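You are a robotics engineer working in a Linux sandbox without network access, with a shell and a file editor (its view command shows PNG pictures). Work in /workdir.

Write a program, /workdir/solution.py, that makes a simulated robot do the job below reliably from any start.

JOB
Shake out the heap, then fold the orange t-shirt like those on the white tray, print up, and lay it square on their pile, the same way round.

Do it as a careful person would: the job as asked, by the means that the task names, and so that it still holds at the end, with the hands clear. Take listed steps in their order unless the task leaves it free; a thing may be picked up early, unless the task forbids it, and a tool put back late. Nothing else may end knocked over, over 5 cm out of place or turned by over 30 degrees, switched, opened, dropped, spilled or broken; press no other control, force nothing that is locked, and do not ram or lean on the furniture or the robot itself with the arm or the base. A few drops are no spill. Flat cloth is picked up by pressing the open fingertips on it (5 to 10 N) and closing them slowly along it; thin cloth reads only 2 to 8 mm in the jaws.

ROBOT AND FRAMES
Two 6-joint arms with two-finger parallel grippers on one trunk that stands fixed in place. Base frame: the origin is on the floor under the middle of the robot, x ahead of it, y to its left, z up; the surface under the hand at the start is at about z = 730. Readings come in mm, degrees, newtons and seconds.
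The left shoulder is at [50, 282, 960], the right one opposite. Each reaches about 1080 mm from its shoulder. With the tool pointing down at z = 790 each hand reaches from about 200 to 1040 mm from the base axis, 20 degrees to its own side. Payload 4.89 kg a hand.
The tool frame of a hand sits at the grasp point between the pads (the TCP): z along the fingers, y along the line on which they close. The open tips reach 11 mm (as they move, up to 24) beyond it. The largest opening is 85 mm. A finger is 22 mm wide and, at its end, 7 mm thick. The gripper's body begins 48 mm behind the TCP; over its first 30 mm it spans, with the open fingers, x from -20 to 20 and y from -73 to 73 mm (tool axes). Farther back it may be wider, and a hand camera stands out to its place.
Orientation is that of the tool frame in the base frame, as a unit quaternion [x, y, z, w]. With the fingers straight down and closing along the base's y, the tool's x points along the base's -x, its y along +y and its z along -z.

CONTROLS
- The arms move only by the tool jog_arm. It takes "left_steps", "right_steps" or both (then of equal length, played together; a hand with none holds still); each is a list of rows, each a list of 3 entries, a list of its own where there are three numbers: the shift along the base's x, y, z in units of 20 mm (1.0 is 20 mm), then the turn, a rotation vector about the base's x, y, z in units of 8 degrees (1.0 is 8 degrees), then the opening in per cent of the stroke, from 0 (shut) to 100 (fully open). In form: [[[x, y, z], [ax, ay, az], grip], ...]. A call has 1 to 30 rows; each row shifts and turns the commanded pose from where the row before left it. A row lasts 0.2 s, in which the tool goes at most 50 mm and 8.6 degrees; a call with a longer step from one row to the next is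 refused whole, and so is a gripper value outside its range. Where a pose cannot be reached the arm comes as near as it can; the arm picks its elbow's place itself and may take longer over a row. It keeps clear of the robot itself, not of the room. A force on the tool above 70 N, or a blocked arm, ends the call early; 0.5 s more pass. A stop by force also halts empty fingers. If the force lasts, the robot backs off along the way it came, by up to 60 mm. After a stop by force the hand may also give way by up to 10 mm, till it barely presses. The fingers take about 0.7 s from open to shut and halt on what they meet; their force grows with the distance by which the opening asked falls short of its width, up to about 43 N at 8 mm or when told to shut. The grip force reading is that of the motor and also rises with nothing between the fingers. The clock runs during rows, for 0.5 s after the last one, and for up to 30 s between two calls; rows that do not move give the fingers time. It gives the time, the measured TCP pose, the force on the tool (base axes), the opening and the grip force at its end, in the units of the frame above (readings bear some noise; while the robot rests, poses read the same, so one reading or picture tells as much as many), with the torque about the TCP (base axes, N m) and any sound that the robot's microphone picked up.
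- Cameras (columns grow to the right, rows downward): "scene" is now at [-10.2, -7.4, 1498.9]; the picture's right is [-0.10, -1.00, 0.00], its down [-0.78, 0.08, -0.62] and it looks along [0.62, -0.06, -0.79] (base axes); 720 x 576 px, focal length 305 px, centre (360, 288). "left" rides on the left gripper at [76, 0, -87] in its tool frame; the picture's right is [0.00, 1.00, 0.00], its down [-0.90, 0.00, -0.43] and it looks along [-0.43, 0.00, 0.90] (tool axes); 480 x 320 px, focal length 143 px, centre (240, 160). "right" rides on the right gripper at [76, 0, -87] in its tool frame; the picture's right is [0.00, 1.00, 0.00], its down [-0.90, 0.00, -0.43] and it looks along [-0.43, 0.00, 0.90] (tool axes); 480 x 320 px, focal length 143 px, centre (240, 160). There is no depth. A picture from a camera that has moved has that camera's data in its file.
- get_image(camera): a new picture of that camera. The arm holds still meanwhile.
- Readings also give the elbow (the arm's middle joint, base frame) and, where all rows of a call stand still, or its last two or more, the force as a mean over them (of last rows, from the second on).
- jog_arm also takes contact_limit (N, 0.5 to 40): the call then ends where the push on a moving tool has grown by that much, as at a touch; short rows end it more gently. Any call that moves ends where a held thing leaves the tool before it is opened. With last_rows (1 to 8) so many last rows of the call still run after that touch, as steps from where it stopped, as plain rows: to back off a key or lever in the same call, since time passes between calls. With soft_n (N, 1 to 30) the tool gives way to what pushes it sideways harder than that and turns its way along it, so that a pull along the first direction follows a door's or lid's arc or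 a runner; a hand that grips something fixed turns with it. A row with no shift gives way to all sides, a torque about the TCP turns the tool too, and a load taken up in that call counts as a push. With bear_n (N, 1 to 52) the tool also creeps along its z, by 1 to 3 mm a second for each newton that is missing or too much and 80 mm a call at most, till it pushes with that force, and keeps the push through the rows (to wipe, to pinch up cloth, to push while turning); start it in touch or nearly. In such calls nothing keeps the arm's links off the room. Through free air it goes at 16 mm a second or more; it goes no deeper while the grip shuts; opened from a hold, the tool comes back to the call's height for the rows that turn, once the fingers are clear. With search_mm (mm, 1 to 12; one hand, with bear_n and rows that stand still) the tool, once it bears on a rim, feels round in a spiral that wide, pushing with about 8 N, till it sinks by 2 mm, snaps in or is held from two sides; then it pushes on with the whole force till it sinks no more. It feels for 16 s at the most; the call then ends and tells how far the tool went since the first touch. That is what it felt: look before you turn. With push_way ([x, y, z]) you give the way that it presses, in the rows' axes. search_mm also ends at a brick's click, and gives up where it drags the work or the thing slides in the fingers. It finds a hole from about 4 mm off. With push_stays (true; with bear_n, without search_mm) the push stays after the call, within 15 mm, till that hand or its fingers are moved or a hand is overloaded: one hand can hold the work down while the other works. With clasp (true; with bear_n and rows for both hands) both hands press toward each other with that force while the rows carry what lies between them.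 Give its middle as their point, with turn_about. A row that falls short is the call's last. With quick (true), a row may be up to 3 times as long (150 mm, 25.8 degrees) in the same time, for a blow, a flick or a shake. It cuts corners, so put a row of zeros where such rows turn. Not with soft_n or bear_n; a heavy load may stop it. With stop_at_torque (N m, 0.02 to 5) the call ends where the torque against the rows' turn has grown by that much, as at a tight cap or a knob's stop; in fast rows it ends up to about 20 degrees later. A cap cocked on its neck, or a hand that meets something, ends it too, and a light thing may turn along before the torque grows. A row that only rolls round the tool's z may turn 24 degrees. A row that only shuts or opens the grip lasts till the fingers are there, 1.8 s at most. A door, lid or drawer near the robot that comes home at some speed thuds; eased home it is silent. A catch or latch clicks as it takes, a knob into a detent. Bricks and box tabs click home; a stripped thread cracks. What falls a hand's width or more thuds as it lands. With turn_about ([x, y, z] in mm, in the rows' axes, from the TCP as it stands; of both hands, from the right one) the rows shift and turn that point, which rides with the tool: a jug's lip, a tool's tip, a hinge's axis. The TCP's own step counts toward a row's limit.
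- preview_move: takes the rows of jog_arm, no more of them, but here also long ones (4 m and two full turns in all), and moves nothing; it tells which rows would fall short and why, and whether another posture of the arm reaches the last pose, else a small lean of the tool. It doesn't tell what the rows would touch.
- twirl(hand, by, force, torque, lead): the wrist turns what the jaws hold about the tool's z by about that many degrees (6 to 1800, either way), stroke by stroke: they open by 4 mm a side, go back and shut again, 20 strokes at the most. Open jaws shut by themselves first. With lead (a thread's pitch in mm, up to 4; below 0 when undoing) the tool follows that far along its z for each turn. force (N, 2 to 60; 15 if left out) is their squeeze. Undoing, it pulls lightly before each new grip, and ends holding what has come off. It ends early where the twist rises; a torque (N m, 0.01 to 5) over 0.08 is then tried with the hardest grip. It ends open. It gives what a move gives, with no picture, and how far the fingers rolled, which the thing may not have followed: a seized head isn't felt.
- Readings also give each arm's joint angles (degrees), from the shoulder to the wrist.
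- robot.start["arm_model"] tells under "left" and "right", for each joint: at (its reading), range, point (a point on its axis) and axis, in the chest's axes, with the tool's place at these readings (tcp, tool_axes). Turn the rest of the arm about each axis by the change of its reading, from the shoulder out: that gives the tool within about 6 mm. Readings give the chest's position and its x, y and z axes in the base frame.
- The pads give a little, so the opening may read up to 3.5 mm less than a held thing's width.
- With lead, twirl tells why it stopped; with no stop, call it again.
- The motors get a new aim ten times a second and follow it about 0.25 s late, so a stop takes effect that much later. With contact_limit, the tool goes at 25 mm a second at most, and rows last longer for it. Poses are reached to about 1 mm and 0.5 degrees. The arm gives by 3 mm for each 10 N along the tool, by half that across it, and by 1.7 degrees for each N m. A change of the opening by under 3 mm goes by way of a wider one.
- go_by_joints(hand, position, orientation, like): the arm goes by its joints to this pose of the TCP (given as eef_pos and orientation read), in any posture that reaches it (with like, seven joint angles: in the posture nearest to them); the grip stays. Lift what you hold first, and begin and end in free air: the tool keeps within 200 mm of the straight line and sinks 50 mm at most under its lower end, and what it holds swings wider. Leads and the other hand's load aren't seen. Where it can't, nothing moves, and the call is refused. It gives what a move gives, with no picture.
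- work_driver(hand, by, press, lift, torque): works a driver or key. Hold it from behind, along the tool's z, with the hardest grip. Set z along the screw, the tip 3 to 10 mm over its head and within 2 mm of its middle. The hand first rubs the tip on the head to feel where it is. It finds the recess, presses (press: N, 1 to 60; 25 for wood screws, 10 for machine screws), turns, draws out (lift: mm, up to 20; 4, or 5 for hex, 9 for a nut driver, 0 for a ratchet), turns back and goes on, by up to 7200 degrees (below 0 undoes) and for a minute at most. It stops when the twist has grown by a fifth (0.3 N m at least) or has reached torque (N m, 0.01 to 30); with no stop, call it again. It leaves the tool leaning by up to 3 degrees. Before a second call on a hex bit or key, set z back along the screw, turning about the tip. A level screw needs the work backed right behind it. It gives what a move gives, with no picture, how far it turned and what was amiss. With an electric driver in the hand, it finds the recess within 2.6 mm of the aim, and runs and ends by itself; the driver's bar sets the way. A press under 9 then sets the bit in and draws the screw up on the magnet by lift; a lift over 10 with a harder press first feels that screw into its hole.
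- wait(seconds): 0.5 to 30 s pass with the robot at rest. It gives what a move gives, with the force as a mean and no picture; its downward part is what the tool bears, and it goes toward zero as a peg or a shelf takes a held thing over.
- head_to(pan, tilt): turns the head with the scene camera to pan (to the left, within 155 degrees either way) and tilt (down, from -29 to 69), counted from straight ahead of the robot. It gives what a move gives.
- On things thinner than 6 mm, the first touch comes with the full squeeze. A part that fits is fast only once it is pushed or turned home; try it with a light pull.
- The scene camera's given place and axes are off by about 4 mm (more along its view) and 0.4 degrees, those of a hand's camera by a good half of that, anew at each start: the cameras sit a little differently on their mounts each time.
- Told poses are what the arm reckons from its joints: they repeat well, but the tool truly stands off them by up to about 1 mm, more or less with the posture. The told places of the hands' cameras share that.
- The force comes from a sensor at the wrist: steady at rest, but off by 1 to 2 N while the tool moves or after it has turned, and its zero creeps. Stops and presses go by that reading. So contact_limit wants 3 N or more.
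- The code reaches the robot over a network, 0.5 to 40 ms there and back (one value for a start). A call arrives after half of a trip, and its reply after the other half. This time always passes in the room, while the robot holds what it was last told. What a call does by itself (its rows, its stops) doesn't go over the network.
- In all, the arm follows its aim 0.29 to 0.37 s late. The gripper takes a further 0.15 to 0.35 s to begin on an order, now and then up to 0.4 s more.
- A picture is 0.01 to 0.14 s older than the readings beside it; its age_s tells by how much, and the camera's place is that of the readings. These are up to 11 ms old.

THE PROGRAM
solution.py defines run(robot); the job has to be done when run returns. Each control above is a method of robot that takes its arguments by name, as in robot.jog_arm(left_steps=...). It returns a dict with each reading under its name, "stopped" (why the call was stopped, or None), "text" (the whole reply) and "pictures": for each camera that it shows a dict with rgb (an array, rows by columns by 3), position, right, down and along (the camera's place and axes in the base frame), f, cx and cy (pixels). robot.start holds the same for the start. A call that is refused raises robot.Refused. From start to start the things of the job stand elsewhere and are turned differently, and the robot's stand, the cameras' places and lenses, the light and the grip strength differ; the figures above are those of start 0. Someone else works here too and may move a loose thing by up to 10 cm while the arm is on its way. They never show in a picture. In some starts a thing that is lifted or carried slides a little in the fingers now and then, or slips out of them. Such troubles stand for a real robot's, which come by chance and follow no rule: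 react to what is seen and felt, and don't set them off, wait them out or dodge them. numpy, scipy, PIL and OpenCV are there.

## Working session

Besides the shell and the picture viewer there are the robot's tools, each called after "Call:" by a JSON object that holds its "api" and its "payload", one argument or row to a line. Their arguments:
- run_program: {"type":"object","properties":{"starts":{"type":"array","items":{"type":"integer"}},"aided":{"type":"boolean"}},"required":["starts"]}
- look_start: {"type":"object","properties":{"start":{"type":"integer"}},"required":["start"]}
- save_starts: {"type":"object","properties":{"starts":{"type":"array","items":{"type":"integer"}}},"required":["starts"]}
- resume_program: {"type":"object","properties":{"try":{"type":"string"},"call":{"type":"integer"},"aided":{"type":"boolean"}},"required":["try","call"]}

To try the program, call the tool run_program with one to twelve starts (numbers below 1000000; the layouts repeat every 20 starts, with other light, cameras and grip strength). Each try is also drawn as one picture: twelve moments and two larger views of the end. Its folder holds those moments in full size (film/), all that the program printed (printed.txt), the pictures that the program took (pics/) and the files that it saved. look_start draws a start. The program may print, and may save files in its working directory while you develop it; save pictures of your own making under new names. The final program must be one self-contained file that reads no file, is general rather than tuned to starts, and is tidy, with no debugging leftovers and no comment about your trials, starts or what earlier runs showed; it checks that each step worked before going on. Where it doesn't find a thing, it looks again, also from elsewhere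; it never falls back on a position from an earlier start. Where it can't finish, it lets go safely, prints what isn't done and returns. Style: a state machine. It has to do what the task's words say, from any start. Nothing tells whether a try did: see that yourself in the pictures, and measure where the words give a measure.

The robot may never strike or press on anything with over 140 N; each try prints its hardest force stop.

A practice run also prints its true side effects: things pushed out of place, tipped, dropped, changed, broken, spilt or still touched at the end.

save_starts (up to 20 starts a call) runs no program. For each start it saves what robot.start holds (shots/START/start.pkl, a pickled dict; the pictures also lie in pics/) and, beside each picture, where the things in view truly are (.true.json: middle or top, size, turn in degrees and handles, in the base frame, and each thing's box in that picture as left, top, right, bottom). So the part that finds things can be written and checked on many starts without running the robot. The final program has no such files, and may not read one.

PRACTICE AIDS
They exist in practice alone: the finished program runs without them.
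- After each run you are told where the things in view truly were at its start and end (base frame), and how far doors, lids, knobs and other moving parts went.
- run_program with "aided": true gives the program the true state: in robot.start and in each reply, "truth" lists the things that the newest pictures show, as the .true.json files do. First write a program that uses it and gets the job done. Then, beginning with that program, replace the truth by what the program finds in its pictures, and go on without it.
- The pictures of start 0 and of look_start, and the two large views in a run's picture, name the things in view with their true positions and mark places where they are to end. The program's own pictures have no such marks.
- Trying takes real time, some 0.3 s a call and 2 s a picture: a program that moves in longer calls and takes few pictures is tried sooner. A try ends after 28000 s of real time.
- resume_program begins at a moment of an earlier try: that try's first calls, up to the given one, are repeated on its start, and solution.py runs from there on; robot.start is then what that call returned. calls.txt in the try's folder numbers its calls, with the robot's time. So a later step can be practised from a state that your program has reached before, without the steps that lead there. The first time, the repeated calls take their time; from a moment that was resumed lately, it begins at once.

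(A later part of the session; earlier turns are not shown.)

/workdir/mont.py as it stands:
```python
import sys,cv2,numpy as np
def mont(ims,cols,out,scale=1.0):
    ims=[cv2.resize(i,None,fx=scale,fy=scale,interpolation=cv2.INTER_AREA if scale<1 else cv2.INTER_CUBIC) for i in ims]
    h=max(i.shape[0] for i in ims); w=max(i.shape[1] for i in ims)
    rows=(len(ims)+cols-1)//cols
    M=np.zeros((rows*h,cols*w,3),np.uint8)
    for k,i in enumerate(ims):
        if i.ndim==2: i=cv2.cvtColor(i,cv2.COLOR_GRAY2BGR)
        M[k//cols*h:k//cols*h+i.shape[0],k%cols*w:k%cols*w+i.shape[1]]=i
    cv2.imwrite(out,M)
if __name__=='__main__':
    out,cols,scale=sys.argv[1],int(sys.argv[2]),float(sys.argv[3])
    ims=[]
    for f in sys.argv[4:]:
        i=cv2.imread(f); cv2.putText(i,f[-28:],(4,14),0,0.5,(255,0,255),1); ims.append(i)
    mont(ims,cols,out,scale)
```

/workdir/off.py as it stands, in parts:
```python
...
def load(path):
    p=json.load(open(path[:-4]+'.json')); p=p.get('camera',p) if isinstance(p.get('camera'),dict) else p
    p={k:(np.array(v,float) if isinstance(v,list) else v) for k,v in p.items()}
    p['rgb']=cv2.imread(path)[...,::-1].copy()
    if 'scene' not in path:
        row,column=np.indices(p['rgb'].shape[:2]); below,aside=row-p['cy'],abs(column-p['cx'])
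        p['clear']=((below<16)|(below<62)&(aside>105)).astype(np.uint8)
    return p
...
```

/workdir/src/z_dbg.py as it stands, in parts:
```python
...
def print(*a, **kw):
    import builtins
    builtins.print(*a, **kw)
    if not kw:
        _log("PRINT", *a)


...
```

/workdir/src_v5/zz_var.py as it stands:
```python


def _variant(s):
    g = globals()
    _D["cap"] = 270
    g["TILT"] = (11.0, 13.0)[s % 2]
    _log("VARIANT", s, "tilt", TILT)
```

```bash
cd /workdir; cat src/z_dbg.py src/zz_var.py; cat xp.sh; ls xp; cat mock.py; cat mz.py cz.py
```

```text
# ===================================================================== DEBUG LAYER (experiments)
import time as _time, traceback as _tb, pickle as _pickle
_IDS = {0: (575.4, 250.4, 551.6), 1: (535.1, 167.4, 649.7), 2: (547.3, 291.9, 573.8), 3: (654.6, 252.3, 657.7), 4: (624.2, 257.5, 620.3), 5: (604.2, 350.9, 541.9), 6: (582.7, 263.8, 586.9), 7: (625.7, 137.7, 586.6), 8: (614.4, 205.0, 695.7), 9: (630.0, 274.1, 583.4), 10: (631.2, 235.5, 521.0), 11: (633.8, 233.9, 516.8), 12: (637.1, 347.1, 529.4), 13: (621.3, 324.5, 663.6), 14: (571.7, 223.4, 543.6), 15: (641.9, 219.6, 549.9), 16: (648.8, 264.4, 531.5), 17: (510.4, 231.4, 713.5), 18: (526.3, 192.6, 604.6), 19: (550.5, 290.3, 623.7), 40: (594.9, 237.6, 614.4), 41: (645.4, 328.5, 662.5), 42: (619.2, 240.7, 619.3), 43: (647.9, 188.9, 638.3), 44: (615.0, 312.1, 684.2), 45: (507.9, 236.9, 653.4), 46: (516.5, 217.4, 683.8), 47: (520.9, 207.5, 643.2), 48: (578.5, 237.5, 624.2), 49: (535.3, 259.4, 604.8), 50: (651.3, 362.7, 634.5), 51: (544.4, 248.8, 630.7), 52: (638.5, 317.2, 697.9), 53: (583.3, 231.8, 584.8), 54: (629.3, 339.9, 516.3), 55: (600.1, 211.8, 649.4), 56: (609.1, 322.3, 563.0), 57: (618.1, 307.9, 697.8), 58: (693.6, 338.2, 562.8), 59: (572.0, 214.5, 633.6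), 60: (655.2, 228.1, 524.3), 61: (554.8, 234.2, 645.8), 62: (664.0, 291.9, 562.0), 63: (579.8, 214.9, 613.2), 64: (489.3, 273.9, 534.4), 65: (588.8, 316.9, 669.0), 66: (567.9, 272.0, 535.2), 67: (695.7, 251.0, 642.1), 68: (620.6, 292.1, 589.9), 69: (622.5, 231.0, 586.0), 70: (696.6, 354.7, 561.1), 71: (568.0, 221.0, 494.8), 72: (657.8, 345.8, 532.7), 73: (675.9, 295.5, 615.1), 74: (580.7, 285.4, 630.3), 75: (600.0, 283.4, 520.7), 76: (509.6, 234.7, 587.0), 77: (536.6, 284.4, 634.4), 78: (632.0, 242.6, 606.7), 79: (542.6, 296.7, 534.9)}
_D = {"n": 0, "clock": 0.0, "truth": None, "pic": None, "calls": 0}


def _log(*a):
    with open("log.txt", "a") as f:
        print(_time.strftime("%X"), "t=%.1f #%d" % (_D["clock"], _D["calls"]), *a, file=f)


def _r(x):
    return np.round(np.asarray(x, float), 1).tolist()


def _draw(name, view, centre, half=(300, 330), lines=(), dots=(), text="", scale=1.0):
    im = np.ascontiguousarray(np.clip(view.rgb, 0, 255).astype(np.uint8)[..., ::-1])
    im = cv2.resize(im, None, fx=scale, fy=scale, interpolation=cv2.INTER_CUBIC)
    px = lambda p: np.round((to_cell(p) + 0.5) * scale - 0.5).astype(np.int32)
    for l, c in lines:
        cv2.polylines(im, [px(l)], True, c, 1)
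    for d, c in dots:
        cv2.circle(im, tuple(px(d).tolist()), 3, c, -1)
    c = px(centre); h = (np.array(half) / CELL * scale).astype(int)
    im = cv2.getRectSubPix(im, (2 * int(h[1]), 2 * int(h[0])), (float(c[0]), float(c[1])))[::-1, ::-1].copy()
    for k, t in enumerate(text.split("\n")):
        cv2.putText(im, t, (3, 12 + 13 * k), 0, 0.42, (255, 0, 0), 1)
    _D["n"] += 1
    cv2.imwrite("d%02d_%s.png" % (_D["n"], name), im)


def _snap(job, name, cams=("scene",)):
    for cam in cams:
        p = job.robot.get_image(camera=cam)["pictures"][cam]
        _D["n"] += 1
        cv2.imwrite("d%02d_%s_%s.png" % (_D["n"], name, cam), np.ascontiguousarray(p["rgb"][..., ::-1]))


class _Stop(Exception):
    pass


class _Spy:
    def __init__(self, robot):
        self._r, self.start, self.Refused = robot, robot.start, robot.Refused

    def __getattr__(self, name):
        def call(**kw):
            out = getattr(self._r, name)(**kw)
            _D["calls"] += 1
            _D["clock"] = out.get("clock", _D["clock"])
            if name == "get_image":
                _D["pic"] = out["pictures"][kw["camera"]]
                T = [x for x in (out.get("truth") or []) if "club" in x["name"]]
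                _D["truth"] = T[0] if T else None
                _log("  pic", kw["camera"], T and {k: T[0].get(k) for k in ("own_corners", "neck", "lies_open", "top_z", "centre", "corners")})
            elif name == "jog_arm":
                _log("  jog", len(kw["left_steps"]), {k: v for k, v in kw.items() if "steps" not in k}, out["stopped"] or "",
                     *[(out[h + "_eef_pos"], out[h + "_opening"], out[h + "_wrist_force"]) for h in HANDS],
                     "TEXT " + out["text"].replace("\n", " | ") if out["stopped"] or "reach" in out.get("text", "") or "short" in out.get("text", "") else "")
            elif name == "preview_move":
                _log("  preview", out["text"][:200].replace("\n", " | "))
            return out
        return call


def _after(cls, name, hook):
    inner = getattr(cls, name)

    def outer(self, *a, **kw):
        out = inner(self, *a, **kw)
        hook(self, out, *a)
        return out
    outer.__name__ = name
    setattr(cls, name, outer)


def _before(cls, name, hook):
    inner = getattr(cls, name)

    def outer(self, *a, **kw):
        hook(self, *a)
        return inner(self, *a, **kw)
    outer.__name__ = name
    setattr(cls, name, outer)


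def _gaps(fit):
    g = {n: [int(fit.gap(n, sd)) for sd in (1, -1)] for n in PARTS}
    return f"co{g['collar']} sl{g['sleeve']}\nfl{g['flank']} cr{g['corner']} h{g['hem']}".replace(", ", ",")


def _inspected(job, out):
    fit = job.shirt
    text = "%d/%d ov %.2f A %d logo %d t%d\n%s\n%s %s" % (_D["id"], len(job.spreads), fit.overlap, fit.patch.area / 1000, fit.patch.logo is not None, job.tilt,
        _gaps(fit), out.__name__, job.hold.kind if out.__name__ == "shake_out" else "")
    _log("INSPECT", text.replace("\n", " "), _r(fit.frame.origin), round(fit.frame.angle, 1))
    dots = []
    if _D["truth"] and _D["truth"].get("own_corners"):
        dots += [(np.array(k[:2]), (255, 255, 255) if i < 2 else (0, 0, 0)) for i, k in enumerate(_D["truth"]["own_corners"])]
    lines = [(fit.frame.world(SHAPE), (255, 255, 0))] if fit.overlap > 0.66 else []
    if out.__name__ == "shake_out":
        lines.append((job.hold.corners, (255, 0, 255)))
        dots.append((job.hold.corners[0], (255, 0, 0)))
    _draw("inspect", View(_D["pic"]), fit.patch.middle + (25, 0), (325, 330), lines, dots, text, 0.9)


def _measured(job, box, z, turn):
    text = "%d size %s out %.0f fill %.2f" % (_D["id"], _r(box.size), box.stick_out, box.fill)
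    if box.logo is not None:
        text += "\nlogo %s from collar %.0f" % (_r(box.logo), box.logo[1] + box.size[1] / 2 - job.place.pile.logo[1] - job.place.pile.size[1] / 2)
    _log("FOLDED", text.replace("\n", " "), _r(box.frame.origin), round(box.frame.angle, 1), "aim", _r(job.size), "in fit", _r(job.shirt.frame.local(box.corners)))
    _draw("folded", View(_D["pic"], z), box.frame.origin, (200, 270) if not turn else (200, 200), [(box.corners, (255, 255, 0))], (), text, 1.6)


def _piled(place, out, near):
    _D["top"] = out
    _log("PILE", out and (_r(out[0].frame.origin), round(out[0].frame.angle, 1), _r(out[0].size), round(out[1], 1), "out %.0f" % out[0].stick_out, _r(out[0].logo)))


def _checked(job, out):
    pile, text = job.place.pile, "%d %s" % (_D["id"], out.__name__)
    if _D["top"]:
        top, z = _D["top"]
        L = pile.frame.local(top.patch.outline)
        text += " dz %.0f logo %s\nover %s %s out %.0f" % (z - job.place.pile_z, _r(pile.frame.local(top.patch.logo) - (0, pile.logo[1])), _r(-L.min(0) - pile.size / 2), _r(L.max(0) - pile.size / 2), top.stick_out)
    _log("CHECK", text.replace("\n", " "), "TRUE", _D["truth"] and (_r(pile.frame.local(np.array(_D["truth"]["corners"])[:, :2])), _r(pile.frame.local(_D["truth"]["neck"][:2])), _D["truth"]["top_z"]))
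    _draw("final", View(_D["pic"], job.place.pile_z + 12), pile.frame.origin, (190, 200), [(pile.corners, (255, 255, 0))], (), text, 2.0)
    if out.__name__ == "finish":
        _profile(job, "profile", pile.frame, job.place.pile_z)


def _profile(job, name, frame, z):
    both = PARKED.copy()
    both[0, XY], both[0, Z], both[0, YAW], both[0, LEAN] = frame.origin + (0, 235), z + 15, -90, (0, -35)
    both[1, XY] = (450, -560)
    job.hands.move(shifted(both, up=np.array([200, 0])), both)
    _snap(job, name, ("left",))
    job.hands.move(shifted(both, up=np.array([200, 0])))


def _state(name):
    def hook(job):
        _log("STATE", name)
        if _D["clock"] > _D.get("cap", 1e9) and name in ("shake_out", "take_back") or _D["clock"] > _D.get("cap", 1e9) + 130 and name == "survey":
            raise _Stop()
    return hook


_after(Job, "inspect", _inspected)
_after(Job, "folded_box", _measured)
_after(Job, "check", _checked)
_after(Workplace, "measure_pile", _piled)
_after(Workplace, "pile_shift", lambda place, out: _log("SHIFT", _r(out)))
_after(Workplace, "find_corners", lambda place, out, hold: _log("CORNERS", _r(hold.corners), _r(out - hold.corners)))
_after(Hands, "shake", lambda hands, out, *a: _log("STRETCH", round(out)))
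_before(Job, "recover", lambda job: _snap(job, "recover"))
for _n in ("survey", "inspect", "shake_out", "smooth_hem", "smooth_shoulders", "fold_side", "fold_half", "stack", "check", "take_back", "recover", "release", "finish"):
    _before(Job, _n, _state(_n))
_run = run


def print(*a, **kw):
    import builtins
    builtins.print(*a, **kw)
    if not kw:
        _log("PRINT", *a)


def run(robot):
    _D["id"] = min(_IDS, key=lambda s: length(np.subtract(_IDS[s], [*robot.start["left_eef_pos"][:2], robot.start["right_eef_pos"][0]])))
    _variant(_D["id"])
    try:
        _run(_Spy(robot))
    except _Stop:
        _log("CAPPED")
    except Exception:
        _log(_tb.format_exc())
        print(_tb.format_exc()[-600:])
    _log("END")


def _variant(s):
    g = globals()
    _D["cap"] = 260
    if s % 4 == 1:
        g["HEM_TUCK"] = -1

        def smooth_shoulders(self):
            _log("STATE smooth_shoulders")
            frame, drag = self.shirt.frame, 70
            self.strokes.append("shoulders")
            points, goals = frame.world([[125, 85], [-125, 85]]), frame.world([[130, 85 - drag], [-130, 85 - drag]])
            self.hands.stroke(points, goals, frame.angle + 90, SPLAY)
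            return self.survey
        Job.smooth_shoulders = smooth_shoulders
    _log("VARIANT", s, "tilt", TILT, HEM_TUCK)
#!/bin/sh
cd /workdir
(cat src/[a-f]_*.py src/z_dbg.py; echo "V = $2"; cat xp/$1.py) > solution.py; python3 -m py_compile solution.py
reach.py
stroke.py
"""Dry run with painted pictures: catches crashes, too long rows and unreachable poses."""
import sys,os,pickle,json,numpy as np,cv2,shutil
from scipy.spatial.transform import Rotation as Rot
sys.path.insert(0,'/workdir')
import kin,coll
class Refused(Exception): pass
G={}
class Mock:
    Refused=Refused
    def __init__(s,start,check=True):
        s.start=pickle.load(open(f'/workdir/shots/{start}/start.pkl','rb'))
        T=json.load(open(f'/workdir/shots/{start}/pics/000_scene.true.json'))['things']
        s.pile=max([t for t in T if t['name'].startswith('folded')],key=lambda t:t['centre'][2])
        s.heap=np.array([t for t in T if 'club' in t['name']][0]['centre'][:2])
        s.st={k:v for k,v in s.start.items() if k not in('pictures','arm_model')}
        s.st['text']=''
        s.q={h:np.array(s.start[h+'_joint angles'])[kin.IDX] for h in('left','right')}
        s.check=check; s.shape=None; s.logo=None; s.job_n=1
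        sc={k:(np.array(v) if isinstance(v,list) else v) for k,v in s.start['pictures']['scene'].items()}; s.sc=sc
        v=G['View'](sc); hp=min(v.patches(G['MAP_XY'][...,0]>0),key=lambda p:np.linalg.norm(p.centre-s.heap))
        s.shape=hp.outline; s.bg=sc['rgb'].copy()
        m=np.zeros(s.bg.shape[:2],np.uint8); cv2.fillPoly(m,[G['project'](sc,np.c_[hp.outline,np.full(len(hp.outline),734)]).astype(np.int32)],1)
        s.bg=cv2.inpaint(s.bg,cv2.dilate(m,np.ones((15,15),np.uint8)),5,cv2.INPAINT_TELEA)
        s.extra=[]
    def jog_arm(s,left_steps=None,right_steps=None,quick=False,contact_limit=None,**kw):
        n=0; Q={}
        if left_steps and right_steps: assert len(left_steps)==len(right_steps)
        s.st['stopped']=None
        if contact_limit: left_steps=left_steps[:1]; right_steps=right_steps[:1]; s.st['stopped']='contact'
        for h,rows in(('left',left_steps),('right',right_steps)):
            if not rows: continue
            json.dumps(rows)
            assert 1<=len(rows)<=30; n=len(rows)
            p=np.array(s.st[h+'_eef_pos']); r=Rot.from_quat(s.st[h+'_orientation'])
            for k,(d,a,g) in enumerate(rows):
                m=3 if quick else 1
                assert np.linalg.norm(d)*20<=50*m+1e-6,('long',d); assert np.linalg.norm(a)*8<=8.6*m+1e-6,('turn',a); assert 0<=g<=100
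                p=p+np.array(d)*20; r=Rot.from_rotvec(np.array(a)*8,degrees=True)*r
                if s.check and (k%3==2 or k==n-1):
                    s.q[h],e=kin.ik(h,p,r,s.q[h])
                    Q.setdefault(k,{})[h]=s.q[h].copy()
                    if e>2: print('   !!! UNREACHABLE call',G['_D']['calls'],h,p.round(0),round(e,1),s.q[h].round(0))
            tip=p[2]+23*r.apply([0,0,1])[2]; s.st[h+'_wrist_force']=[0,0,max(0,((734.5 if np.linalg.norm(p[:2]-s.pile['centre'][:2])>130 else 808)-tip)*2.4)]
            s.st[h+'_eef_pos']=p.round(1).tolist(); s.st[h+'_orientation']=r.as_quat().tolist(); s.st[h+'_opening']=max(3.0,g*0.85)
            s.st[h+'_joint angles']=np.insert(s.q[h],2,0).tolist()
        g=min([coll.gaps(q['left'],q['right'],1)[0] for q in Q.values()],default=(99,))
        if g[0]<45: G['_log']('!!! NEAR',g,s.st['left_eef_pos'],s.st['right_eef_pos'])
        d=np.subtract(s.st['left_eef_pos'],s.st['right_eef_pos']); L=np.linalg.norm(d[:2]); lim=getattr(s,'lim',300 if s.job_n<3 else 370)
        if s.st['left_eef_pos'][2]>1200 and L>lim:
            s.st['left_wrist_force']=(-d/L*(L-lim)*.1).tolist(); s.st['right_wrist_force']=(d/L*(L-lim)*.1).tolist()
        s.st['clock']+=n*0.2+0.7
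        return dict(s.st,pictures={})
    def preview_move(s,**kw): return dict(s.st,text='every row is in reach')
    def wait(s,seconds): s.st['clock']+=seconds; return dict(s.st)
    def head_to(s,pan,tilt): return dict(s.st)
    def paint(s,p,pts,z,col):
        cv2.fillPoly(p['rgb'],[np.round(G['project'](p,np.c_[pts,np.broadcast_to(z,len(pts))])*8).astype(np.int32)],col,shift=3)
    def get_image(s,camera):
        F=G['Frame']; ring=np.array([G['unit'](a) for a in range(0,360,20)])*45
        if camera=='scene': p=dict(s.sc,rgb=s.bg.copy())
        else:
            r=Rot.from_quat(s.st[camera+'_orientation'])
            p=dict(position=np.array(s.st[camera+'_eef_pos'])+r.apply([76,0,-87]),right=r.apply([0,1,0]),down=r.apply([-.903,0,-.43]),along=r.apply([-.43,0,.903]),f=143,cx=240,cy=160,rgb=np.full((320,480,3),170,np.uint8))
            f=F(s.pile['centre'][:2],s.pile['yaw']-90)
            s.paint(p,f.world([[-107,-122],[107,-122],[107,122],[-107,122]]),790,(200,90,30)); s.paint(p,f.world(ring+[0,28]),796,(200,200,200))
        s.paint(p,s.shape,s.z if hasattr(s,'z') else 736,(200,90,30))
        if s.logo is not None: s.paint(p,s.logo+ring,s.z if hasattr(s,'z') else 736,(200,200,200))
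        return {'pictures':{camera:p},'text':'','stopped':None}
if __name__=='__main__':
  for st in sys.argv[1:]:
    shutil.rmtree('/tmp/mock',ignore_errors=True); os.makedirs('/tmp/mock'); os.chdir('/tmp/mock')
    G.clear(); exec(compile(open('/workdir/solution.py').read(),'/workdir/solution.py','exec'),G)
    m=Mock(int(st)); F=G['Frame']; S=G['SHAPE']
    def laid(job,out):
        n=len(job.spreads); m.logo=None; m.job_n=n+1; P=job.place
        if hasattr(m,'z'): del m.z
        if n==1: m.shape=P.stage+np.array([[-140,-200],[-140,200],[110,160],[100,-150]])
        elif n==2:
            f=F(P.stage+(310,0),180); m.shape=f.world(S)
            if int(st)%2: m.logo=f.world((0,150))
        else:
            m.shape=P.layout.world(S)
            if n==3: m.logo=P.layout.world((0,150))
    def side(job,out,*a):
        if not job.sides: m.shape=job.place.layout.world([[-104,20],[-50,0],[50,0],[104,20],[104,478],[-104,478]])
    def half(job,out):
        L=job.place.layout; m.z=748; m.shape=L.world([[-107,245],[107,245],[107,490],[-107,490]]); m.logo=L.world((0,490-150))
    def stacked(job,out):
        f=job.place.pile.frame; off=40*(int(st)%4==3 and len(job.spreads)<5); m.shape=f.world([[-107+off,-122],[107+off,-122],[107+off,122],[-107+off,122]]); m.logo=f.world((off,28)); m.z=815
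    def back(job,out): laid(job,out)
    G['_after'](G['Job'],'shake_out',laid); G['_after'](G['Job'],'fold_side',side); G['_after'](G['Job'],'fold_half',half); G['_after'](G['Job'],'stack',stacked); G['_after'](G['Job'],'take_back',back)
    G['_variant']=lambda s:None
    G['run'](m); print('END',st,m.st['clock'])
    print(''.join(l[9:] for l in open('log.txt') if '  jog' not in l and '  pic' not in l and 'STATE' not in l and 'preview' not in l and 'CORNERS' not in l))
"""mz.py RUN PATTERN [scale] [maxcols] [starts]: one row per start"""
import sys,glob,cv2,numpy as np,re
from mont import mont
run,pat=sys.argv[1],sys.argv[2]; sc=float(sys.argv[3]) if len(sys.argv)>3 else 1; mc=int(sys.argv[4]) if len(sys.argv)>4 else 7
dirs=sorted(glob.glob(f'runs/{run}_start*'),key=lambda d:int(d.split('start')[1]))
if len(sys.argv)>5: dirs=[d for d in dirs if d.split('start')[1] in sys.argv[5].split(',')]
rows=[]
for d in dirs:
    fs=sorted([f for f in glob.glob(d+'/d*.png') if re.search(pat,f.split('/')[-1])],key=lambda f:int(re.findall(r'/d(\d+)_',f)[0]))
    ims=[]
    for f in fs:
        i=cv2.imread(f)
        if 'scene' in f:
            h,w=i.shape[:2]; i=i[max(h//2-270,0):h//2+130,w//2-290:w//2+130]; i=cv2.resize(i,(304,272),interpolation=cv2.INTER_AREA)
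        cv2.putText(i,d.split('start')[1]+':'+f.split('/')[-1][:-4],(3,i.shape[0]-5),0,0.42,(255,0,255),1); ims.append(i)
    if ims: rows.append(ims[:mc] if mc>0 else ims[mc:])
n=max(map(len,rows)); flat=[]
for r in rows: flat+=r+[np.zeros((2,2,3),np.uint8)]*(n-len(r))
mont(flat,n,'v/a.png',sc)
"""cz.py RUN STATE starts : close-range hand pictures taken in a state, as maps"""
from off import *
import sys
run,state=sys.argv[1],sys.argv[2]; ims=[]
for s in sys.argv[3].split(','):
    d=f'runs/{run}_start{s}'; idx={c:0 for c in('left','right','scene')}
    files={c:sorted(glob.glob(f'{d}/pics/*_{c}.png'))[1:] for c in idx}
    cur=None; last={}; truth=None
    for l in open(d+'/log.txt'):
        m=re.search(r'  pic (\w+) (.*)',l)
        if m:
            last[m[1]]=files[m[1]][idx[m[1]]]; idx[m[1]]+=1
            try: truth=eval(m[2]) or truth
            except: pass
        if 'STATE' in l: cur=l.split()[-1]
        if 'CORNERS' in l and re.search(state,cur):
            a=eval('['+l.split('CORNERS')[1].replace(']] [[',']],[[')+']'); C=np.add(*a)
            for k,h in enumerate(('left','right')):
                v=View(load(last[h]),738); g=v.rgb[...,0]; v.rgb=np.clip((v.rgb/np.median(g[v.orange]))**1.6*170,0,255) if v.orange.any() else v.rgb
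                ims.append(draw(v,C[k],(110,110),(),[(np.array(c[:2]),(255,255,255)) for c in truth['own_corners']]+[(C[k],(255,0,0))],f"{s} {l.split()[1]} {h}\n"+' '.join(str(int(c[2]-730)) for c in truth['own_corners']),2.1))
mont(ims,8,'v/a.png',1)
```

```bash
cd /workdir; ls runs | tail -15; cat runs/019_start50/log.txt | cut -c1-220 | tail -60
```

```text
014_start17
015_start17
016_start4
019_start40
019_start41
019_start42
019_start43
019_start44
019_start45
019_start46
019_start47
019_start49
019_start50
019_start52
019_start59
06:49:14 t=188.9 #107   pic scene {'own_corners': [[771.0, -20.0, 752.0], [646.0, -79.0, 746.0], [595.0, 284.0, 761.0], [557.0, 283.0, 747.0]], 'neck': [526.0, 366.0, 732.0], 'lies_open': 0.54, 'top_z': 761.0, 'centre': 
06:49:14 t=188.9 #107 STATE fold_half
06:49:17 t=192.5 #108   jog 14 {}  ([664.8, 169.4, 1023.8], 85.0, [-0.6, 1.0, 0.5]) ([519.9, -330.2, 1132.9], 85.0, [2.4, 2.5, -0.5]) 
06:49:18 t=192.5 #109   pic left {'own_corners': [[771.0, -20.0, 752.0], [646.0, -79.0, 746.0], [595.0, 284.0, 761.0], [557.0, 283.0, 747.0]], 'neck': [526.0, 366.0, 732.0], 'lies_open': 0.54, 'top_z': 761.0, 'centre': [
06:49:18 t=192.5 #109 FOLDED 50 size [208.3, 467.6] out 7 fill 0.96 [620.5, 157.6] 293.6 aim [216.0, 240.8] in fit [[-109.3, 13.6], [99.0, 9.9], [107.2, 477.5], [-101.1, 481.1]]
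06:49:25 t=198.0 #110   jog 24 {}  ([613.8, 378.7, 779.4], 43.8, [1.7, -2.0, -0.3]) ([462.3, 313.4, 779.6], 43.8, [0.9, 1.0, 0.6]) 
06:49:33 t=199.0 #111   jog 2 {}  ([614.1, 379.2, 756.8], 44.1, [0.5, -1.2, 4.4]) ([462.7, 313.0, 757.4], 44.1, [0.2, 0.8, 5.9]) 
06:50:16 t=201.9 #112   jog 7 {}  ([623.2, 358.8, 766.7], 3.1, [2.0, -1.7, 0.0]) ([470.5, 292.8, 765.9], 3.8, [1.2, 1.1, 0.4]) 
06:51:21 t=206.6 #113   jog 20 {}  ([788.9, -37.3, 780.5], 3.1, [1.3, -0.5, -0.6]) ([648.1, -109.1, 774.8], 3.8, [0.4, 0.5, -2.0]) 
06:51:57 t=209.0 #114   jog 6 {}  ([799.8, -66.3, 913.4], 30.1, [2.3, -0.4, -1.7]) ([661.7, -140.7, 909.6], 30.1, [0.0, 0.0, -2.3]) 
06:51:57 t=209.0 #114 STATE survey
06:52:04 t=212.6 #115   jog 14 {}  ([519.1, 429.8, 1133.3], 85.0, [1.7, -0.8, -0.7]) ([520.2, -330.3, 1132.9], 85.0, [2.4, 1.5, -0.4]) 
06:52:06 t=212.6 #116   pic scene {'own_corners': [[757.0, -33.0, 738.0], [680.0, -64.0, 737.0], [652.0, -7.0, 735.0], [743.0, 26.0, 739.0]], 'neck': [733.0, -85.0, 732.0], 'lies_open': 0.29, 'top_z': 772.0, 'centre': [6
06:52:06 t=212.6 #116 STATE stack
06:52:10 t=216.1 #117   jog 14 {}  ([727.4, 34.0, 1031.5], 85.0, [-0.4, 0.9, 0.0]) ([519.3, -330.1, 1132.7], 85.0, [3.0, 1.9, -0.1]) 
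06:52:11 t=216.1 #118   pic left {'own_corners': [[757.0, -33.0, 738.0], [680.0, -64.0, 737.0], [652.0, -7.0, 735.0], [743.0, 26.0, 739.0]], 'neck': [733.0, -85.0, 732.0], 'lies_open': 0.29, 'top_z': 772.0, 'centre': [68
06:52:11 t=216.1 #118 FOLDED 50 size [210.4, 239.8] out 12 fill 0.94 logo [1.0, 18.9] from collar -34 [683.8, 14.5] 473.6 aim [216.0, 240.8] in fit [[109.7, 519.9], [-100.6, 523.6], [-104.8, 283.9], [105.5, 280.2]]
06:52:21 t=221.6 #119   jog 24 {}  ([716.7, 145.2, 780.9], 44.4, [2.4, -1.4, -0.9]) ([567.0, 78.7, 781.2], 44.4, [1.0, 1.1, 0.5]) 
06:52:36 t=222.6 #120   jog 2 {}  ([717.2, 144.7, 759.7], 44.8, [0.8, -2.1, 6.4]) ([566.7, 79.2, 760.3], 44.8, [0.0, 0.1, 7.9]) 
06:53:24 t=224.7 #121   jog 7 {}  ([725.6, 124.6, 767.4], 6.6, [2.0, -0.9, -0.6]) ([575.4, 59.3, 767.7], 7.3, [1.2, 1.5, 0.4]) 
06:55:10 t=230.6 #122   jog 26 {}  ([573.2, -327.1, 1080.2], 6.6, [1.6, -1.6, -0.4]) ([529.4, -487.6, 1080.8], 7.3, [2.7, 2.8, -0.7]) 
06:55:12 t=230.6 #123   pic left {'own_corners': [[560.0, -371.0, 869.0], [534.0, -444.0, 876.0], [524.0, -437.0, 936.0], [553.0, -353.0, 931.0]], 'neck': [558.0, -406.0, 844.0], 'lies_open': 0.08, 'top_z': 1081.0, 'cent
06:55:13 t=230.6 #124   pic right {'own_corners': [[559.0, -371.0, 869.0], [532.0, -444.0, 876.0], [523.0, -437.0, 936.0], [553.0, -353.0, 931.0]], 'neck': [557.0, -406.0, 844.0], 'lies_open': 0.08, 'top_z': 1081.0, 'cen
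06:55:13 t=230.6 #124 SHIFT [0.0, 0.0]
06:57:46 t=234.8 #125   jog 17 {}  ([342.6, -261.5, 825.4], 6.3, [-6.2, 0.9, 7.6]) ([295.6, -420.1, 823.9], 6.6, [-13.6, 0.3, 14.5]) 
06:58:48 t=237.8 #126   jog 5 {}  ([410.2, -280.7, 968.0], 34.3, [1.2, -0.9, -1.7]) ([364.1, -439.4, 967.9], 33.6, [1.5, 1.9, -3.2]) 
06:58:48 t=237.8 #126 STATE check
06:59:21 t=241.8 #127   jog 16 {}  ([519.3, 429.6, 1133.1], 85.0, [1.6, -0.9, -1.0]) ([450.2, -534.0, 1142.4], 85.0, [-0.3, -0.1, -1.2]) 
06:59:22 t=241.8 #128   pic right {'own_corners': [[489.0, -467.0, 819.0], [392.0, -515.0, 919.0], [463.0, -492.0, 934.0], [425.0, -415.0, 797.0]], 'neck': [472.0, -539.0, 834.0], 'lies_open': 0.12, 'top_z': 1138.0, 'cen
06:59:32 t=243.2 #129   jog 4 {}  ([520.5, 430.0, 1133.3], 85.0, [1.4, -0.2, -0.8]) ([538.2, -430.1, 1023.8], 85.0, [-0.2, -0.2, 0.2]) 
06:59:33 t=243.2 #130   pic right {'own_corners': [[485.0, -481.0, 799.0], [429.0, -420.0, 830.0], [489.0, -433.0, 828.0], [426.0, -414.0, 801.0]], 'neck': [500.0, -507.0, 761.0], 'lies_open': 0.15, 'top_z': 1019.0, 'cen
06:59:33 t=243.2 #130 PILE ([500.9, -387.5], np.float64(166.7), [224.1, 332.0], np.float64(781.7), 'out 34', [-16.0, 110.8])
06:59:33 t=243.2 #130 CHECK 50 take_back dz 2 logo [-16.2, -48.5] over [54.0, 162.5] [16.7, -44.2] out 34 TRUE ([[68.3, -21.0], [115.1, -159.8], [21.6, -208.4], [-54.4, -76.6]], [108.8, -135.0], 1019.0)
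06:59:33 t=243.2 #130 STATE take_back
07:00:01 t=247.8 #131   jog 19 {}  ([451.8, -299.9, 840.9], 50.0, [2.0, -0.9, -0.5]) ([408.0, -446.9, 840.0], 50.4, [2.6, 2.9, 0.7]) 
07:00:12 t=248.8 #132   jog 2 {}  ([451.7, -299.5, 817.3], 50.0, [1.9, -1.0, 2.1]) ([409.8, -448.0, 820.6], 51.4, [4.0, 2.5, 10.9]) 
07:00:35 t=250.7 #133   jog 1 {}  ([451.8, -299.3, 815.6], 50.4, [2.0, -0.9, 3.0]) ([409.9, -447.6, 820.3], 50.8, [2.7, 1.7, 7.7]) 
07:00:44 t=251.6 #134   jog 1 {}  ([451.7, -299.4, 815.1], 50.4, [2.1, 0.0, 4.3]) ([409.8, -447.6, 820.1], 50.8, [2.7, 1.6, 7.2]) 
07:02:17 t=260.2 #135   jog 7 {} stopped in row 7 (left hand): the held thing left the tool; the commanded pose is now the measured one ([451.3, -299.3, 822.3], 0.0, [1.6, -1.3, -0.5]) ([408.1, -446.0, 829.0], 2.8, [2.9,
07:02:17 t=260.2 #135 PRINT take_back: a move was stopped: stopped in row 7 (left hand): the held thing left the tool; the commanded pose is now the measured one
07:02:17 t=260.2 #135 STATE recover
07:02:18 t=260.2 #136   pic scene {'own_corners': [[478.0, -485.0, 793.0], [395.0, -408.0, 805.0], [482.0, -429.0, 818.0], [422.0, -412.0, 798.0]], 'neck': [504.0, -509.0, 752.0], 'lies_open': 0.15, 'top_z': 865.0, 'cent
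07:02:19 t=260.2 #136 STATE release
07:02:34 t=262.3 #137   jog 4 {}  ([451.4, -299.3, 967.6], 50.4, [1.7, -1.1, -0.7]) ([408.0, -446.5, 973.8], 50.0, [2.4, 2.2, -0.6]) 
07:02:34 t=262.3 #137 STATE survey
07:02:36 t=266.3 #138   jog 16 {}  ([519.9, 430.5, 1132.7], 85.0, [1.2, -1.5, -0.6]) ([520.3, -329.1, 1133.0], 84.7, [2.9, 2.4, -1.2]) 
07:02:38 t=266.3 #139   pic scene {'own_corners': [[478.0, -485.0, 792.0], [395.0, -408.0, 803.0], [483.0, -429.0, 821.0], [422.0, -412.0, 799.0]], 'neck': [503.0, -509.0, 753.0], 'lies_open': 0.15, 'top_z': 870.0, 'cent
07:02:41 t=267.7 #141   pic scene {'own_corners': [[478.0, -485.0, 792.0], [395.0, -408.0, 803.0], [483.0, -429.0, 821.0], [422.0, -412.0, 799.0]], 'neck': [503.0, -509.0, 753.0], 'lies_open': 0.15, 'top_z': 870.0, 'cent
07:02:43 t=269.4 #143   pic scene {'own_corners': [[478.0, -485.0, 792.0], [395.0, -408.0, 803.0], [483.0, -429.0, 821.0], [422.0, -412.0, 799.0]], 'neck': [503.0, -509.0, 753.0], 'lies_open': 0.15, 'top_z': 870.0, 'cent
07:02:45 t=270.8 #145   pic scene {'own_corners': [[478.0, -485.0, 792.0], [395.0, -408.0, 803.0], [483.0, -429.0, 821.0], [422.0, -412.0, 799.0]], 'neck': [503.0, -509.0, 753.0], 'lies_open': 0.15, 'top_z': 870.0, 'cent
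07:02:46 t=272.1 #146 STATE check
07:02:49 t=274.9 #147   jog 11 {}  ([520.4, 429.1, 1132.6], 85.0, [1.4, -0.4, -1.2]) ([449.7, -535.4, 1142.6], 84.7, [0.3, 0.0, -0.2]) 
07:02:50 t=274.9 #148   pic right {'own_corners': [[478.0, -485.0, 792.0], [395.0, -408.0, 803.0], [483.0, -429.0, 821.0], [422.0, -412.0, 799.0]], 'neck': [503.0, -509.0, 753.0], 'lies_open': 0.15, 'top_z': 870.0, 'cent
07:02:51 t=276.6 #149   jog 5 {}  ([519.3, 430.1, 1132.5], 85.0, [1.8, -0.3, -0.9]) ([503.5, -393.2, 1022.7], 84.7, [0.0, -0.1, -0.1]) 
07:02:52 t=276.6 #150   pic right {'own_corners': [[478.0, -485.0, 792.0], [395.0, -408.0, 803.0], [483.0, -429.0, 821.0], [422.0, -412.0, 799.0]], 'neck': [503.0, -509.0, 753.0], 'lies_open': 0.15, 'top_z': 870.0, 'cent
07:02:52 t=276.6 #150 PILE ([450.6, -380.6], np.float64(-13.0), [170.1, 206.8], np.float64(854.8), 'out 25', [-34.5, 57.4])
07:02:52 t=276.6 #150 CHECK 50 take_back dz 75 logo [32.5, -169.1] over [-17.3, 63.5] [1.4, -63.8] out 25 TRUE ([[53.3, -8.2], [116.8, -182.2], [58.5, -196.3], [-70.1, -62.7]], [109.9, -138.4], 870.0)
07:02:52 t=276.6 #150 STATE take_back
07:02:52 t=276.6 #150 CAPPED
07:02:52 t=276.6 #150 END
```

```bash
cd /workdir; for s in 40 41 42 43 44 45 46 47 49 50 52 59; do grep -E "FOLDED|CHECK|PILE" runs/019_start$s/log.txt | cut -c10-260; echo; done; ls runs/019_start40 | head -50; cat runs/019_start40/printed.txt
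```

```text
t=7.4 #6 PILE ([419.6, -360.5], np.float64(150.5), [207.1, 225.4], np.float64(791.7), 'out 7', [-8.1, 56.8])
t=201.7 #118 FOLDED 40 size [197.3, 465.9] out 12 fill 0.96 [641.6, 124.4] 293.1 aim [212.1, 236.4] in fit [[-97.9, 13.9], [99.4, 13.9], [99.4, 479.9], [-97.9, 479.9]]
t=226.0 #128 FOLDED 40 size [202.5, 236.8] out 6 fill 0.93 logo [-6.9, 27.9] from collar -23 [702.7, -16.2] 474.1 aim [212.1, 236.4] in fit [[105.1, 516.8], [-97.4, 520.3], [-101.5, 283.6], [101.0, 280.0]]
t=255.6 #140 PILE ([416.4, -353.8], np.float64(152.4), [218.5, 237.4], np.float64(823.1), 'out 8', [-5.8, 31.6])
t=255.6 #140 CHECK 40 finish dz 31 logo [-9.1, -18.9] over [19.2, 7.0] [7.6, 13.5] out 8 TRUE ([[100.6, 116.1], [107.1, -110.3], [-122.5, -89.8], [-97.7, 116.8]], [-18.2, -116.5], 828.0)

t=7.1 #6 PILE ([362.2, -385.7], np.float64(180.5), [206.1, 226.1], np.float64(794.0), 'out 6', [-8.4, 57.0])
t=196.3 #115 FOLDED 41 size [198.3, 472.9] out 8 fill 0.96 [585.3, 204.8] 290.3 aim [211.1, 237.1] in fit [[-103.0, 11.5], [95.3, 8.1], [103.5, 480.9], [-94.7, 484.4]]
t=221.3 #125 FOLDED 41 size [203.7, 243.1] out 3 fill 0.95 logo [-2.3, 30.8] from collar -18 [641.7, 58.6] 470.8 aim [211.1, 237.1] in fit [[110.1, 521.7], [-93.6, 527.1], [-100.0, 284.1], [103.7, 278.7]]
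t=248.6 #137 PILE ([357.1, -394.9], np.float64(179.0), [213.2, 241.6], np.float64(822.5), 'out 7', [-2.6, 32.7])
t=248.6 #137 CHECK 41 finish dz 29 logo [5.7, -19.2] over [-0.8, 9.2] [20.8, 15.1] out 7 TRUE ([[100.2, 120.2], [117.2, -91.7], [-87.6, -112.6], [-97.8, 121.3]], [9.4, -113.7], 831.0)

t=7.7 #6 PILE ([519.7, -324.1], np.float64(156.3), [204.0, 222.9], np.float64(791.2), 'out 7', [-8.5, 56.4])
t=198.1 #114 FOLDED 42 size [194.9, 468.7] out 6 fill 0.96 [601.8, 207.8] 291.5 aim [209.0, 233.9] in fit [[-96.9, 12.9], [98.0, 11.2], [102.1, 479.9], [-92.8, 481.6]]
t=222.3 #124 FOLDED 42 size [194.3, 218.0] out 7 fill 0.93 logo [-2.0, 26.9] from collar -32 [649.1, 76.8] 473.0 aim [209.0, 233.9] in fit [[100.6, 491.2], [-93.6, 498.0], [-101.2, 280.1], [93.0, 273.3]]
t=250.0 #136 PILE ([523.3, -327.5], np.float64(155.0), [200.0, 223.1], np.float64(823.8), 'out 4', [-2.1, 30.4])
t=250.0 #136 CHECK 42 finish dz 33 logo [-1.1, -30.8] over [-1.0, 6.9] [3.2, -0.2] out 4 TRUE ([[99.2, 99.1], [105.7, -104.7], [-105.8, -111.2], [-100.8, 104.0]], [1.2, -118.9], 835.0)

t=7.8 #6 PILE ([407.0, -323.1], np.float64(-164.6), [207.3, 226.1], np.float64(790.4), 'out 7', [-8.4, 56.1])
t=181.5 #104 FOLDED 43 size [202.1, 473.1] out 7 fill 0.96 [622.4, 177.8] 293.9 aim [212.3, 237.1] in fit [[-98.2, 5.3], [103.8, 7.1], [99.7, 480.1], [-102.3, 478.3]]
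t=206.5 #114 FOLDED 43 size [201.7, 232.7] out 6 fill 0.94 logo [1.8, 31.4] from collar -21 [682.5, 45.3] 473.9 aim [212.3, 237.1] in fit [[100.6, 505.4], [-101.1, 503.6], [-99.1, 271.0], [102.7, 272.7]]
t=235.2 #126 PILE ([412.4, -330.9], np.float64(-165.4), [214.1, 228.3], np.float64(820.3), 'out 5', [0.9, 35.7])
t=235.2 #126 CHECK 43 finish dz 30 logo [9.4, -23.6] over [-2.4, 8.4] [18.6, -0.8] out 5 TRUE ([[-97.8, 102.7], [103.5, 102.1], [112.7, -104.9], [-92.8, -111.7]], [15.8, -118.1], 832.0)

t=7.6 #6 PILE ([425.4, -311.7], np.float64(-160.8), [207.8, 226.4], np.float64(791.8), 'out 7', [-8.4, 57.1])

t=7.7 #6 PILE ([379.0, -357.7], np.float64(169.3), [204.1, 223.5], np.float64(796.4), 'out 6', [-8.0, 55.9])
t=229.5 #134 FOLDED 45 size [201.7, 479.3] out 9 fill 0.96 [592.1, 208.7] 293.2 aim [209.1, 234.5] in fit [[-97.2, 5.2], [104.5, 7.0], [100.3, 486.3], [-101.4, 484.5]]
t=253.0 #144 FOLDED 45 size [202.5, 243.8] out 5 fill 0.94 logo [-1.5, 35.9] from collar -10 [648.4, 71.9] 474.7 aim [209.1, 234.5] in fit [[101.4, 513.8], [-101.1, 517.3], [-105.3, 273.6], [97.1, 270.0]]
t=281.4 #157 PILE ([374.2, -358.4], np.float64(167.8), [210.5, 231.6], np.float64(823.2), 'out 6', [-1.9, 37.4])
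t=281.4 #157 CHECK 45 finish dz 27 logo [-1.2, -14.0] over [4.3, 6.7] [13.3, 10.5] out 6 TRUE ([[99.9, 117.6], [114.4, -96.8], [-97.9, -105.7], [-96.7, 117.0]], [5.3, -108.8], 831.0)

t=7.7 #6 PILE ([379.5, -305.0], np.float64(187.9), [210.3, 229.2], np.float64(787.6), 'out 7', [-9.3, 57.2])
t=181.3 #110 FOLDED 46 size [213.8, 472.6] out 8 fill 0.95 [616.7, 161.0] 292.2 aim [215.3, 240.2] in fit [[-101.8, 6.2], [111.9, 9.9], [103.7, 482.4], [-110.0, 478.7]]
t=204.8 #119 FOLDED 46 size [216.4, 236.1] out 8 fill 0.94 logo [4.1, 28.3] from collar -25 [671.3, 24.9] 472.2 aim [215.3, 240.2] in fit [[103.5, 510.8], [-112.8, 507.0], [-108.7, 270.9], [107.7, 274.7]]
t=234.4 #131 PILE ([380.2, -308.5], np.float64(-172.3), [220.6, 230.3], np.float64(821.5), 'out 7', [3.9, 27.6])
t=234.4 #131 CHECK 46 finish dz 34 logo [7.4, -29.9] over [3.9, 7.7] [12.1, 3.2] out 7 TRUE ([[-102.7, 107.4], [107.9, 110.3], [116.9, -107.5], [-103.2, -107.7]], [15.2, -116.6], 830.0)

t=7.7 #6 PILE ([495.1, -388.8], np.float64(-159.4), [206.3, 225.1], np.float64(792.1), 'out 7', [-8.4, 56.5])
t=238.6 #142 FOLDED 47 size [202.5, 471.7] out 8 fill 0.96 [650.7, 125.8] 293.5 aim [211.3, 236.1] in fit [[-98.9, 7.6], [103.6, 5.8], [107.7, 477.6], [-94.8, 479.3]]
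t=262.9 #152 FOLDED 47 size [204.0, 238.3] out 8 fill 0.95 logo [2.6, 28.5] from collar -21 [714.6, -16.3] 472.0 aim [211.3, 236.1] in fit [[107.5, 519.2], [-96.5, 515.7], [-92.3, 277.4], [111.6, 281.0]]
t=291.5 #164 PILE ([496.7, -396.5], np.float64(-161.0), [210.7, 234.5], np.float64(820.5), 'out 4', [1.2, 29.9])
t=291.5 #164 CHECK 47 finish dz 28 logo [8.1, -25.3] over [-2.2, 7.3] [15.3, 7.0] out 4 TRUE ([[-98.2, 113.8], [106.2, 115.9], [120.2, -94.7], [-90.5, -105.5]], [14.9, -112.9], 833.0)

t=7.7 #6 PILE ([367.4, -368.1], np.float64(186.9), [205.2, 223.1], np.float64(795.1), 'out 8', [-8.7, 55.8])
t=209.2 #124 FOLDED 49 size [202.1, 473.2] out 7 fill 0.96 [590.3, 188.6] 297.4 aim [210.2, 234.1] in fit [[-103.8, 10.2], [98.4, 10.2], [98.4, 483.4], [-103.8, 483.4]]
t=233.1 #134 FOLDED 49 size [203.4, 233.4] out 6 fill 0.93 logo [-2.4, 29.1] from collar -22 [653.1, 61.5] 479.4 aim [210.2, 234.1] in fit [[100.3, 501.6], [-103.0, 508.7], [-111.1, 275.4], [92.2, 268.3]]
t=260.8 #146 PILE ([361.6, -367.6], np.float64(186.1), [210.0, 233.3], np.float64(825.8), 'out 5', [-2.9, 26.6])
t=260.8 #146 CHECK 49 finish dz 31 logo [-4.5, -23.5] over [5.8, 3.8] [3.5, 12.8] out 5 TRUE ([[-101.5, 114.1], [99.6, 117.2], [107.4, -106.5], [-99.0, -107.2]], [-3.5, -113.8], 833.0)

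t=7.2 #6 PILE ([401.1, -364.6], np.float64(163.6), [211.0, 229.8], np.float64(780.0), 'out 7', [-9.1, 57.8])
t=192.5 #109 FOLDED 50 size [208.3, 467.6] out 7 fill 0.96 [620.5, 157.6] 293.6 aim [216.0, 240.8] in fit [[-109.3, 13.6], [99.0, 9.9], [107.2, 477.5], [-101.1, 481.1]]
t=216.1 #118 FOLDED 50 size [210.4, 239.8] out 12 fill 0.94 logo [1.0, 18.9] from collar -34 [683.8, 14.5] 473.6 aim [216.0, 240.8] in fit [[109.7, 519.9], [-100.6, 523.6], [-104.8, 283.9], [105.5, 280.2]]
t=243.2 #130 PILE ([500.9, -387.5], np.float64(166.7), [224.1, 332.0], np.float64(781.7), 'out 34', [-16.0, 110.8])
t=243.2 #130 CHECK 50 take_back dz 2 logo [-16.2, -48.5] over [54.0, 162.5] [16.7, -44.2] out 34 TRUE ([[68.3, -21.0], [115.1, -159.8], [21.6, -208.4], [-54.4, -76.6]], [108.8, -135.0], 1019.0)
t=276.6 #150 PILE ([450.6, -380.6], np.float64(-13.0), [170.1, 206.8], np.float64(854.8), 'out 25', [-34.5, 57.4])
t=276.6 #150 CHECK 50 take_back dz 75 logo [32.5, -169.1] over [-17.3, 63.5] [1.4, -63.8] out 25 TRUE ([[53.3, -8.2], [116.8, -182.2], [58.5, -196.3], [-70.1, -62.7]], [109.9, -138.4], 870.0)

t=7.5 #6 PILE ([391.5, -329.3], np.float64(161.4), [206.8, 225.8], np.float64(792.5), 'out 7', [-8.5, 56.6])
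t=283.5 #166 FOLDED 52 size [202.1, 477.2] out 10 fill 0.96 [604.0, 169.3] 292.2 aim [211.8, 236.8] in fit [[-101.4, 3.9], [100.7, 3.9], [100.7, 481.1], [-101.4, 481.1]]
t=309.0 #176 FOLDED 52 size [202.3, 218.1] out 6 fill 0.96 logo [3.6, 33.7] from collar -27 [653.7, 46.0] 474.2 aim [211.8, 236.8] in fit [[103.9, 480.9], [-98.2, 488.0], [-105.8, 270.0], [96.3, 263.0]]
t=336.4 #188 PILE ([394.0, -330.1], np.float64(162.0), [209.0, 224.8], np.float64(827.4), 'out 6', [1.0, 39.7])
t=336.4 #188 CHECK 52 finish dz 35 logo [1.3, -19.5] over [3.4, 8.7] [4.2, -0.6] out 6 TRUE ([[101.0, 100.5], [112.9, -109.1], [-104.4, -109.0], [-96.0, 110.8]], [-4.8, -117.1], 831.0)

t=7.5 #6 PILE ([419.0, -249.0], np.float64(-164.5), [209.5, 228.9], np.float64(785.7), 'out 7', [-8.0, 57.4])

calls.txt
d01_inspect.png
d02_inspect.png
d03_inspect.png
d04_inspect.png
d05_inspect.png
d06_inspect.png
d07_folded.png
d08_folded.png
d09_final.png
d10_profile_left.png
film
film.png
log.txt
pics
printed.txt
solution.py
Done: the shirt is folded and lies square on the pile.
```

```bash
cd /workdir; cat shots/40/pics/000_scene.true.json | python3 -c "
import json,sys
d=json.load(sys.stdin)
for t in d['things']: print(t)
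print({k:v for k,v in d.items() if k!='things'})"; ls runs/019_start40/pics | tail -8; tail -3 runs/019_start40/calls.txt | cut -c1-300
```

```text
{'name': 'orange club t-shirt', 'centre': [556.0, 0.0, 765.0], 'corners': [[458.0, 65.0, 740.0], [518.0, -85.0, 740.0], [665.0, -68.0, 734.0], [584.0, 100.0, 736.0]], 'top_z': 857.0, 'own_corners': [[637.0, -5.0, 732.0], [561.0, -23.0, 731.0], [539.0, 98.0, 731.0], [617.0, -73.0, 733.0]], 'lies_open': 0.17, 'neck': [465.0, 53.0, 731.0], 'box': [312, 269, 377, 327]}
{'name': 'folded orange t-shirt', 'centre': [419.0, -359.0, 786.0], 'size': [215.0, 244.0, 21.0], 'yaw': -120.0, 'tilt': 0, 'foot_top_z': [775.0, 796.0], 'box': [433, 284, 519, 367]}
{'name': 'folded orange t-shirt', 'centre': [418.0, -362.0, 765.0], 'size': [215.0, 244.0, 21.0], 'yaw': -118.0, 'tilt': 0, 'foot_top_z': [753.0, 777.0], 'box': [434, 341, 514, 372]}
{'name': 'folded orange t-shirt', 'centre': [426.0, -360.0, 744.0], 'size': [215.0, 244.0, 21.0], 'yaw': -121.0, 'tilt': 0, 'foot_top_z': [732.0, 756.0], 'box': [430, 301, 497, 373]}
{'name': 'white shirt tray', 'centre': [422.0, -364.0, 735.0], 'size': [240.0, 300.0, 10.0], 'yaw': -120.0, 'tilt': 0, 'foot_top_z': [730.0, 740.0], 'box': [418, 282, 521, 392]}
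{'name': 'gray shirt tote', 'centre': [783.0, -435.0, 772.0], 'size': [310.0, 240.0, 85.0], 'yaw': 97.0, 'tilt': 0, 'foot_top_z': [730.0, 815.0], 'box': [414, 203, 526, 274]}
{'time_s': 0.0}
161_right.json
161_right.png
166_right.json
166_right.png
168_right.json
168_right.png
170_left.json
170_left.png
142 260.6 s get_image
143 262.3 s jog_arm
144 265.4 s jog_arm
```

```bash
cd /workdir; python3 mz.py 019 'folded|final|profile' 0.8 4 41,42,52,45
```

```text
(no output)
```

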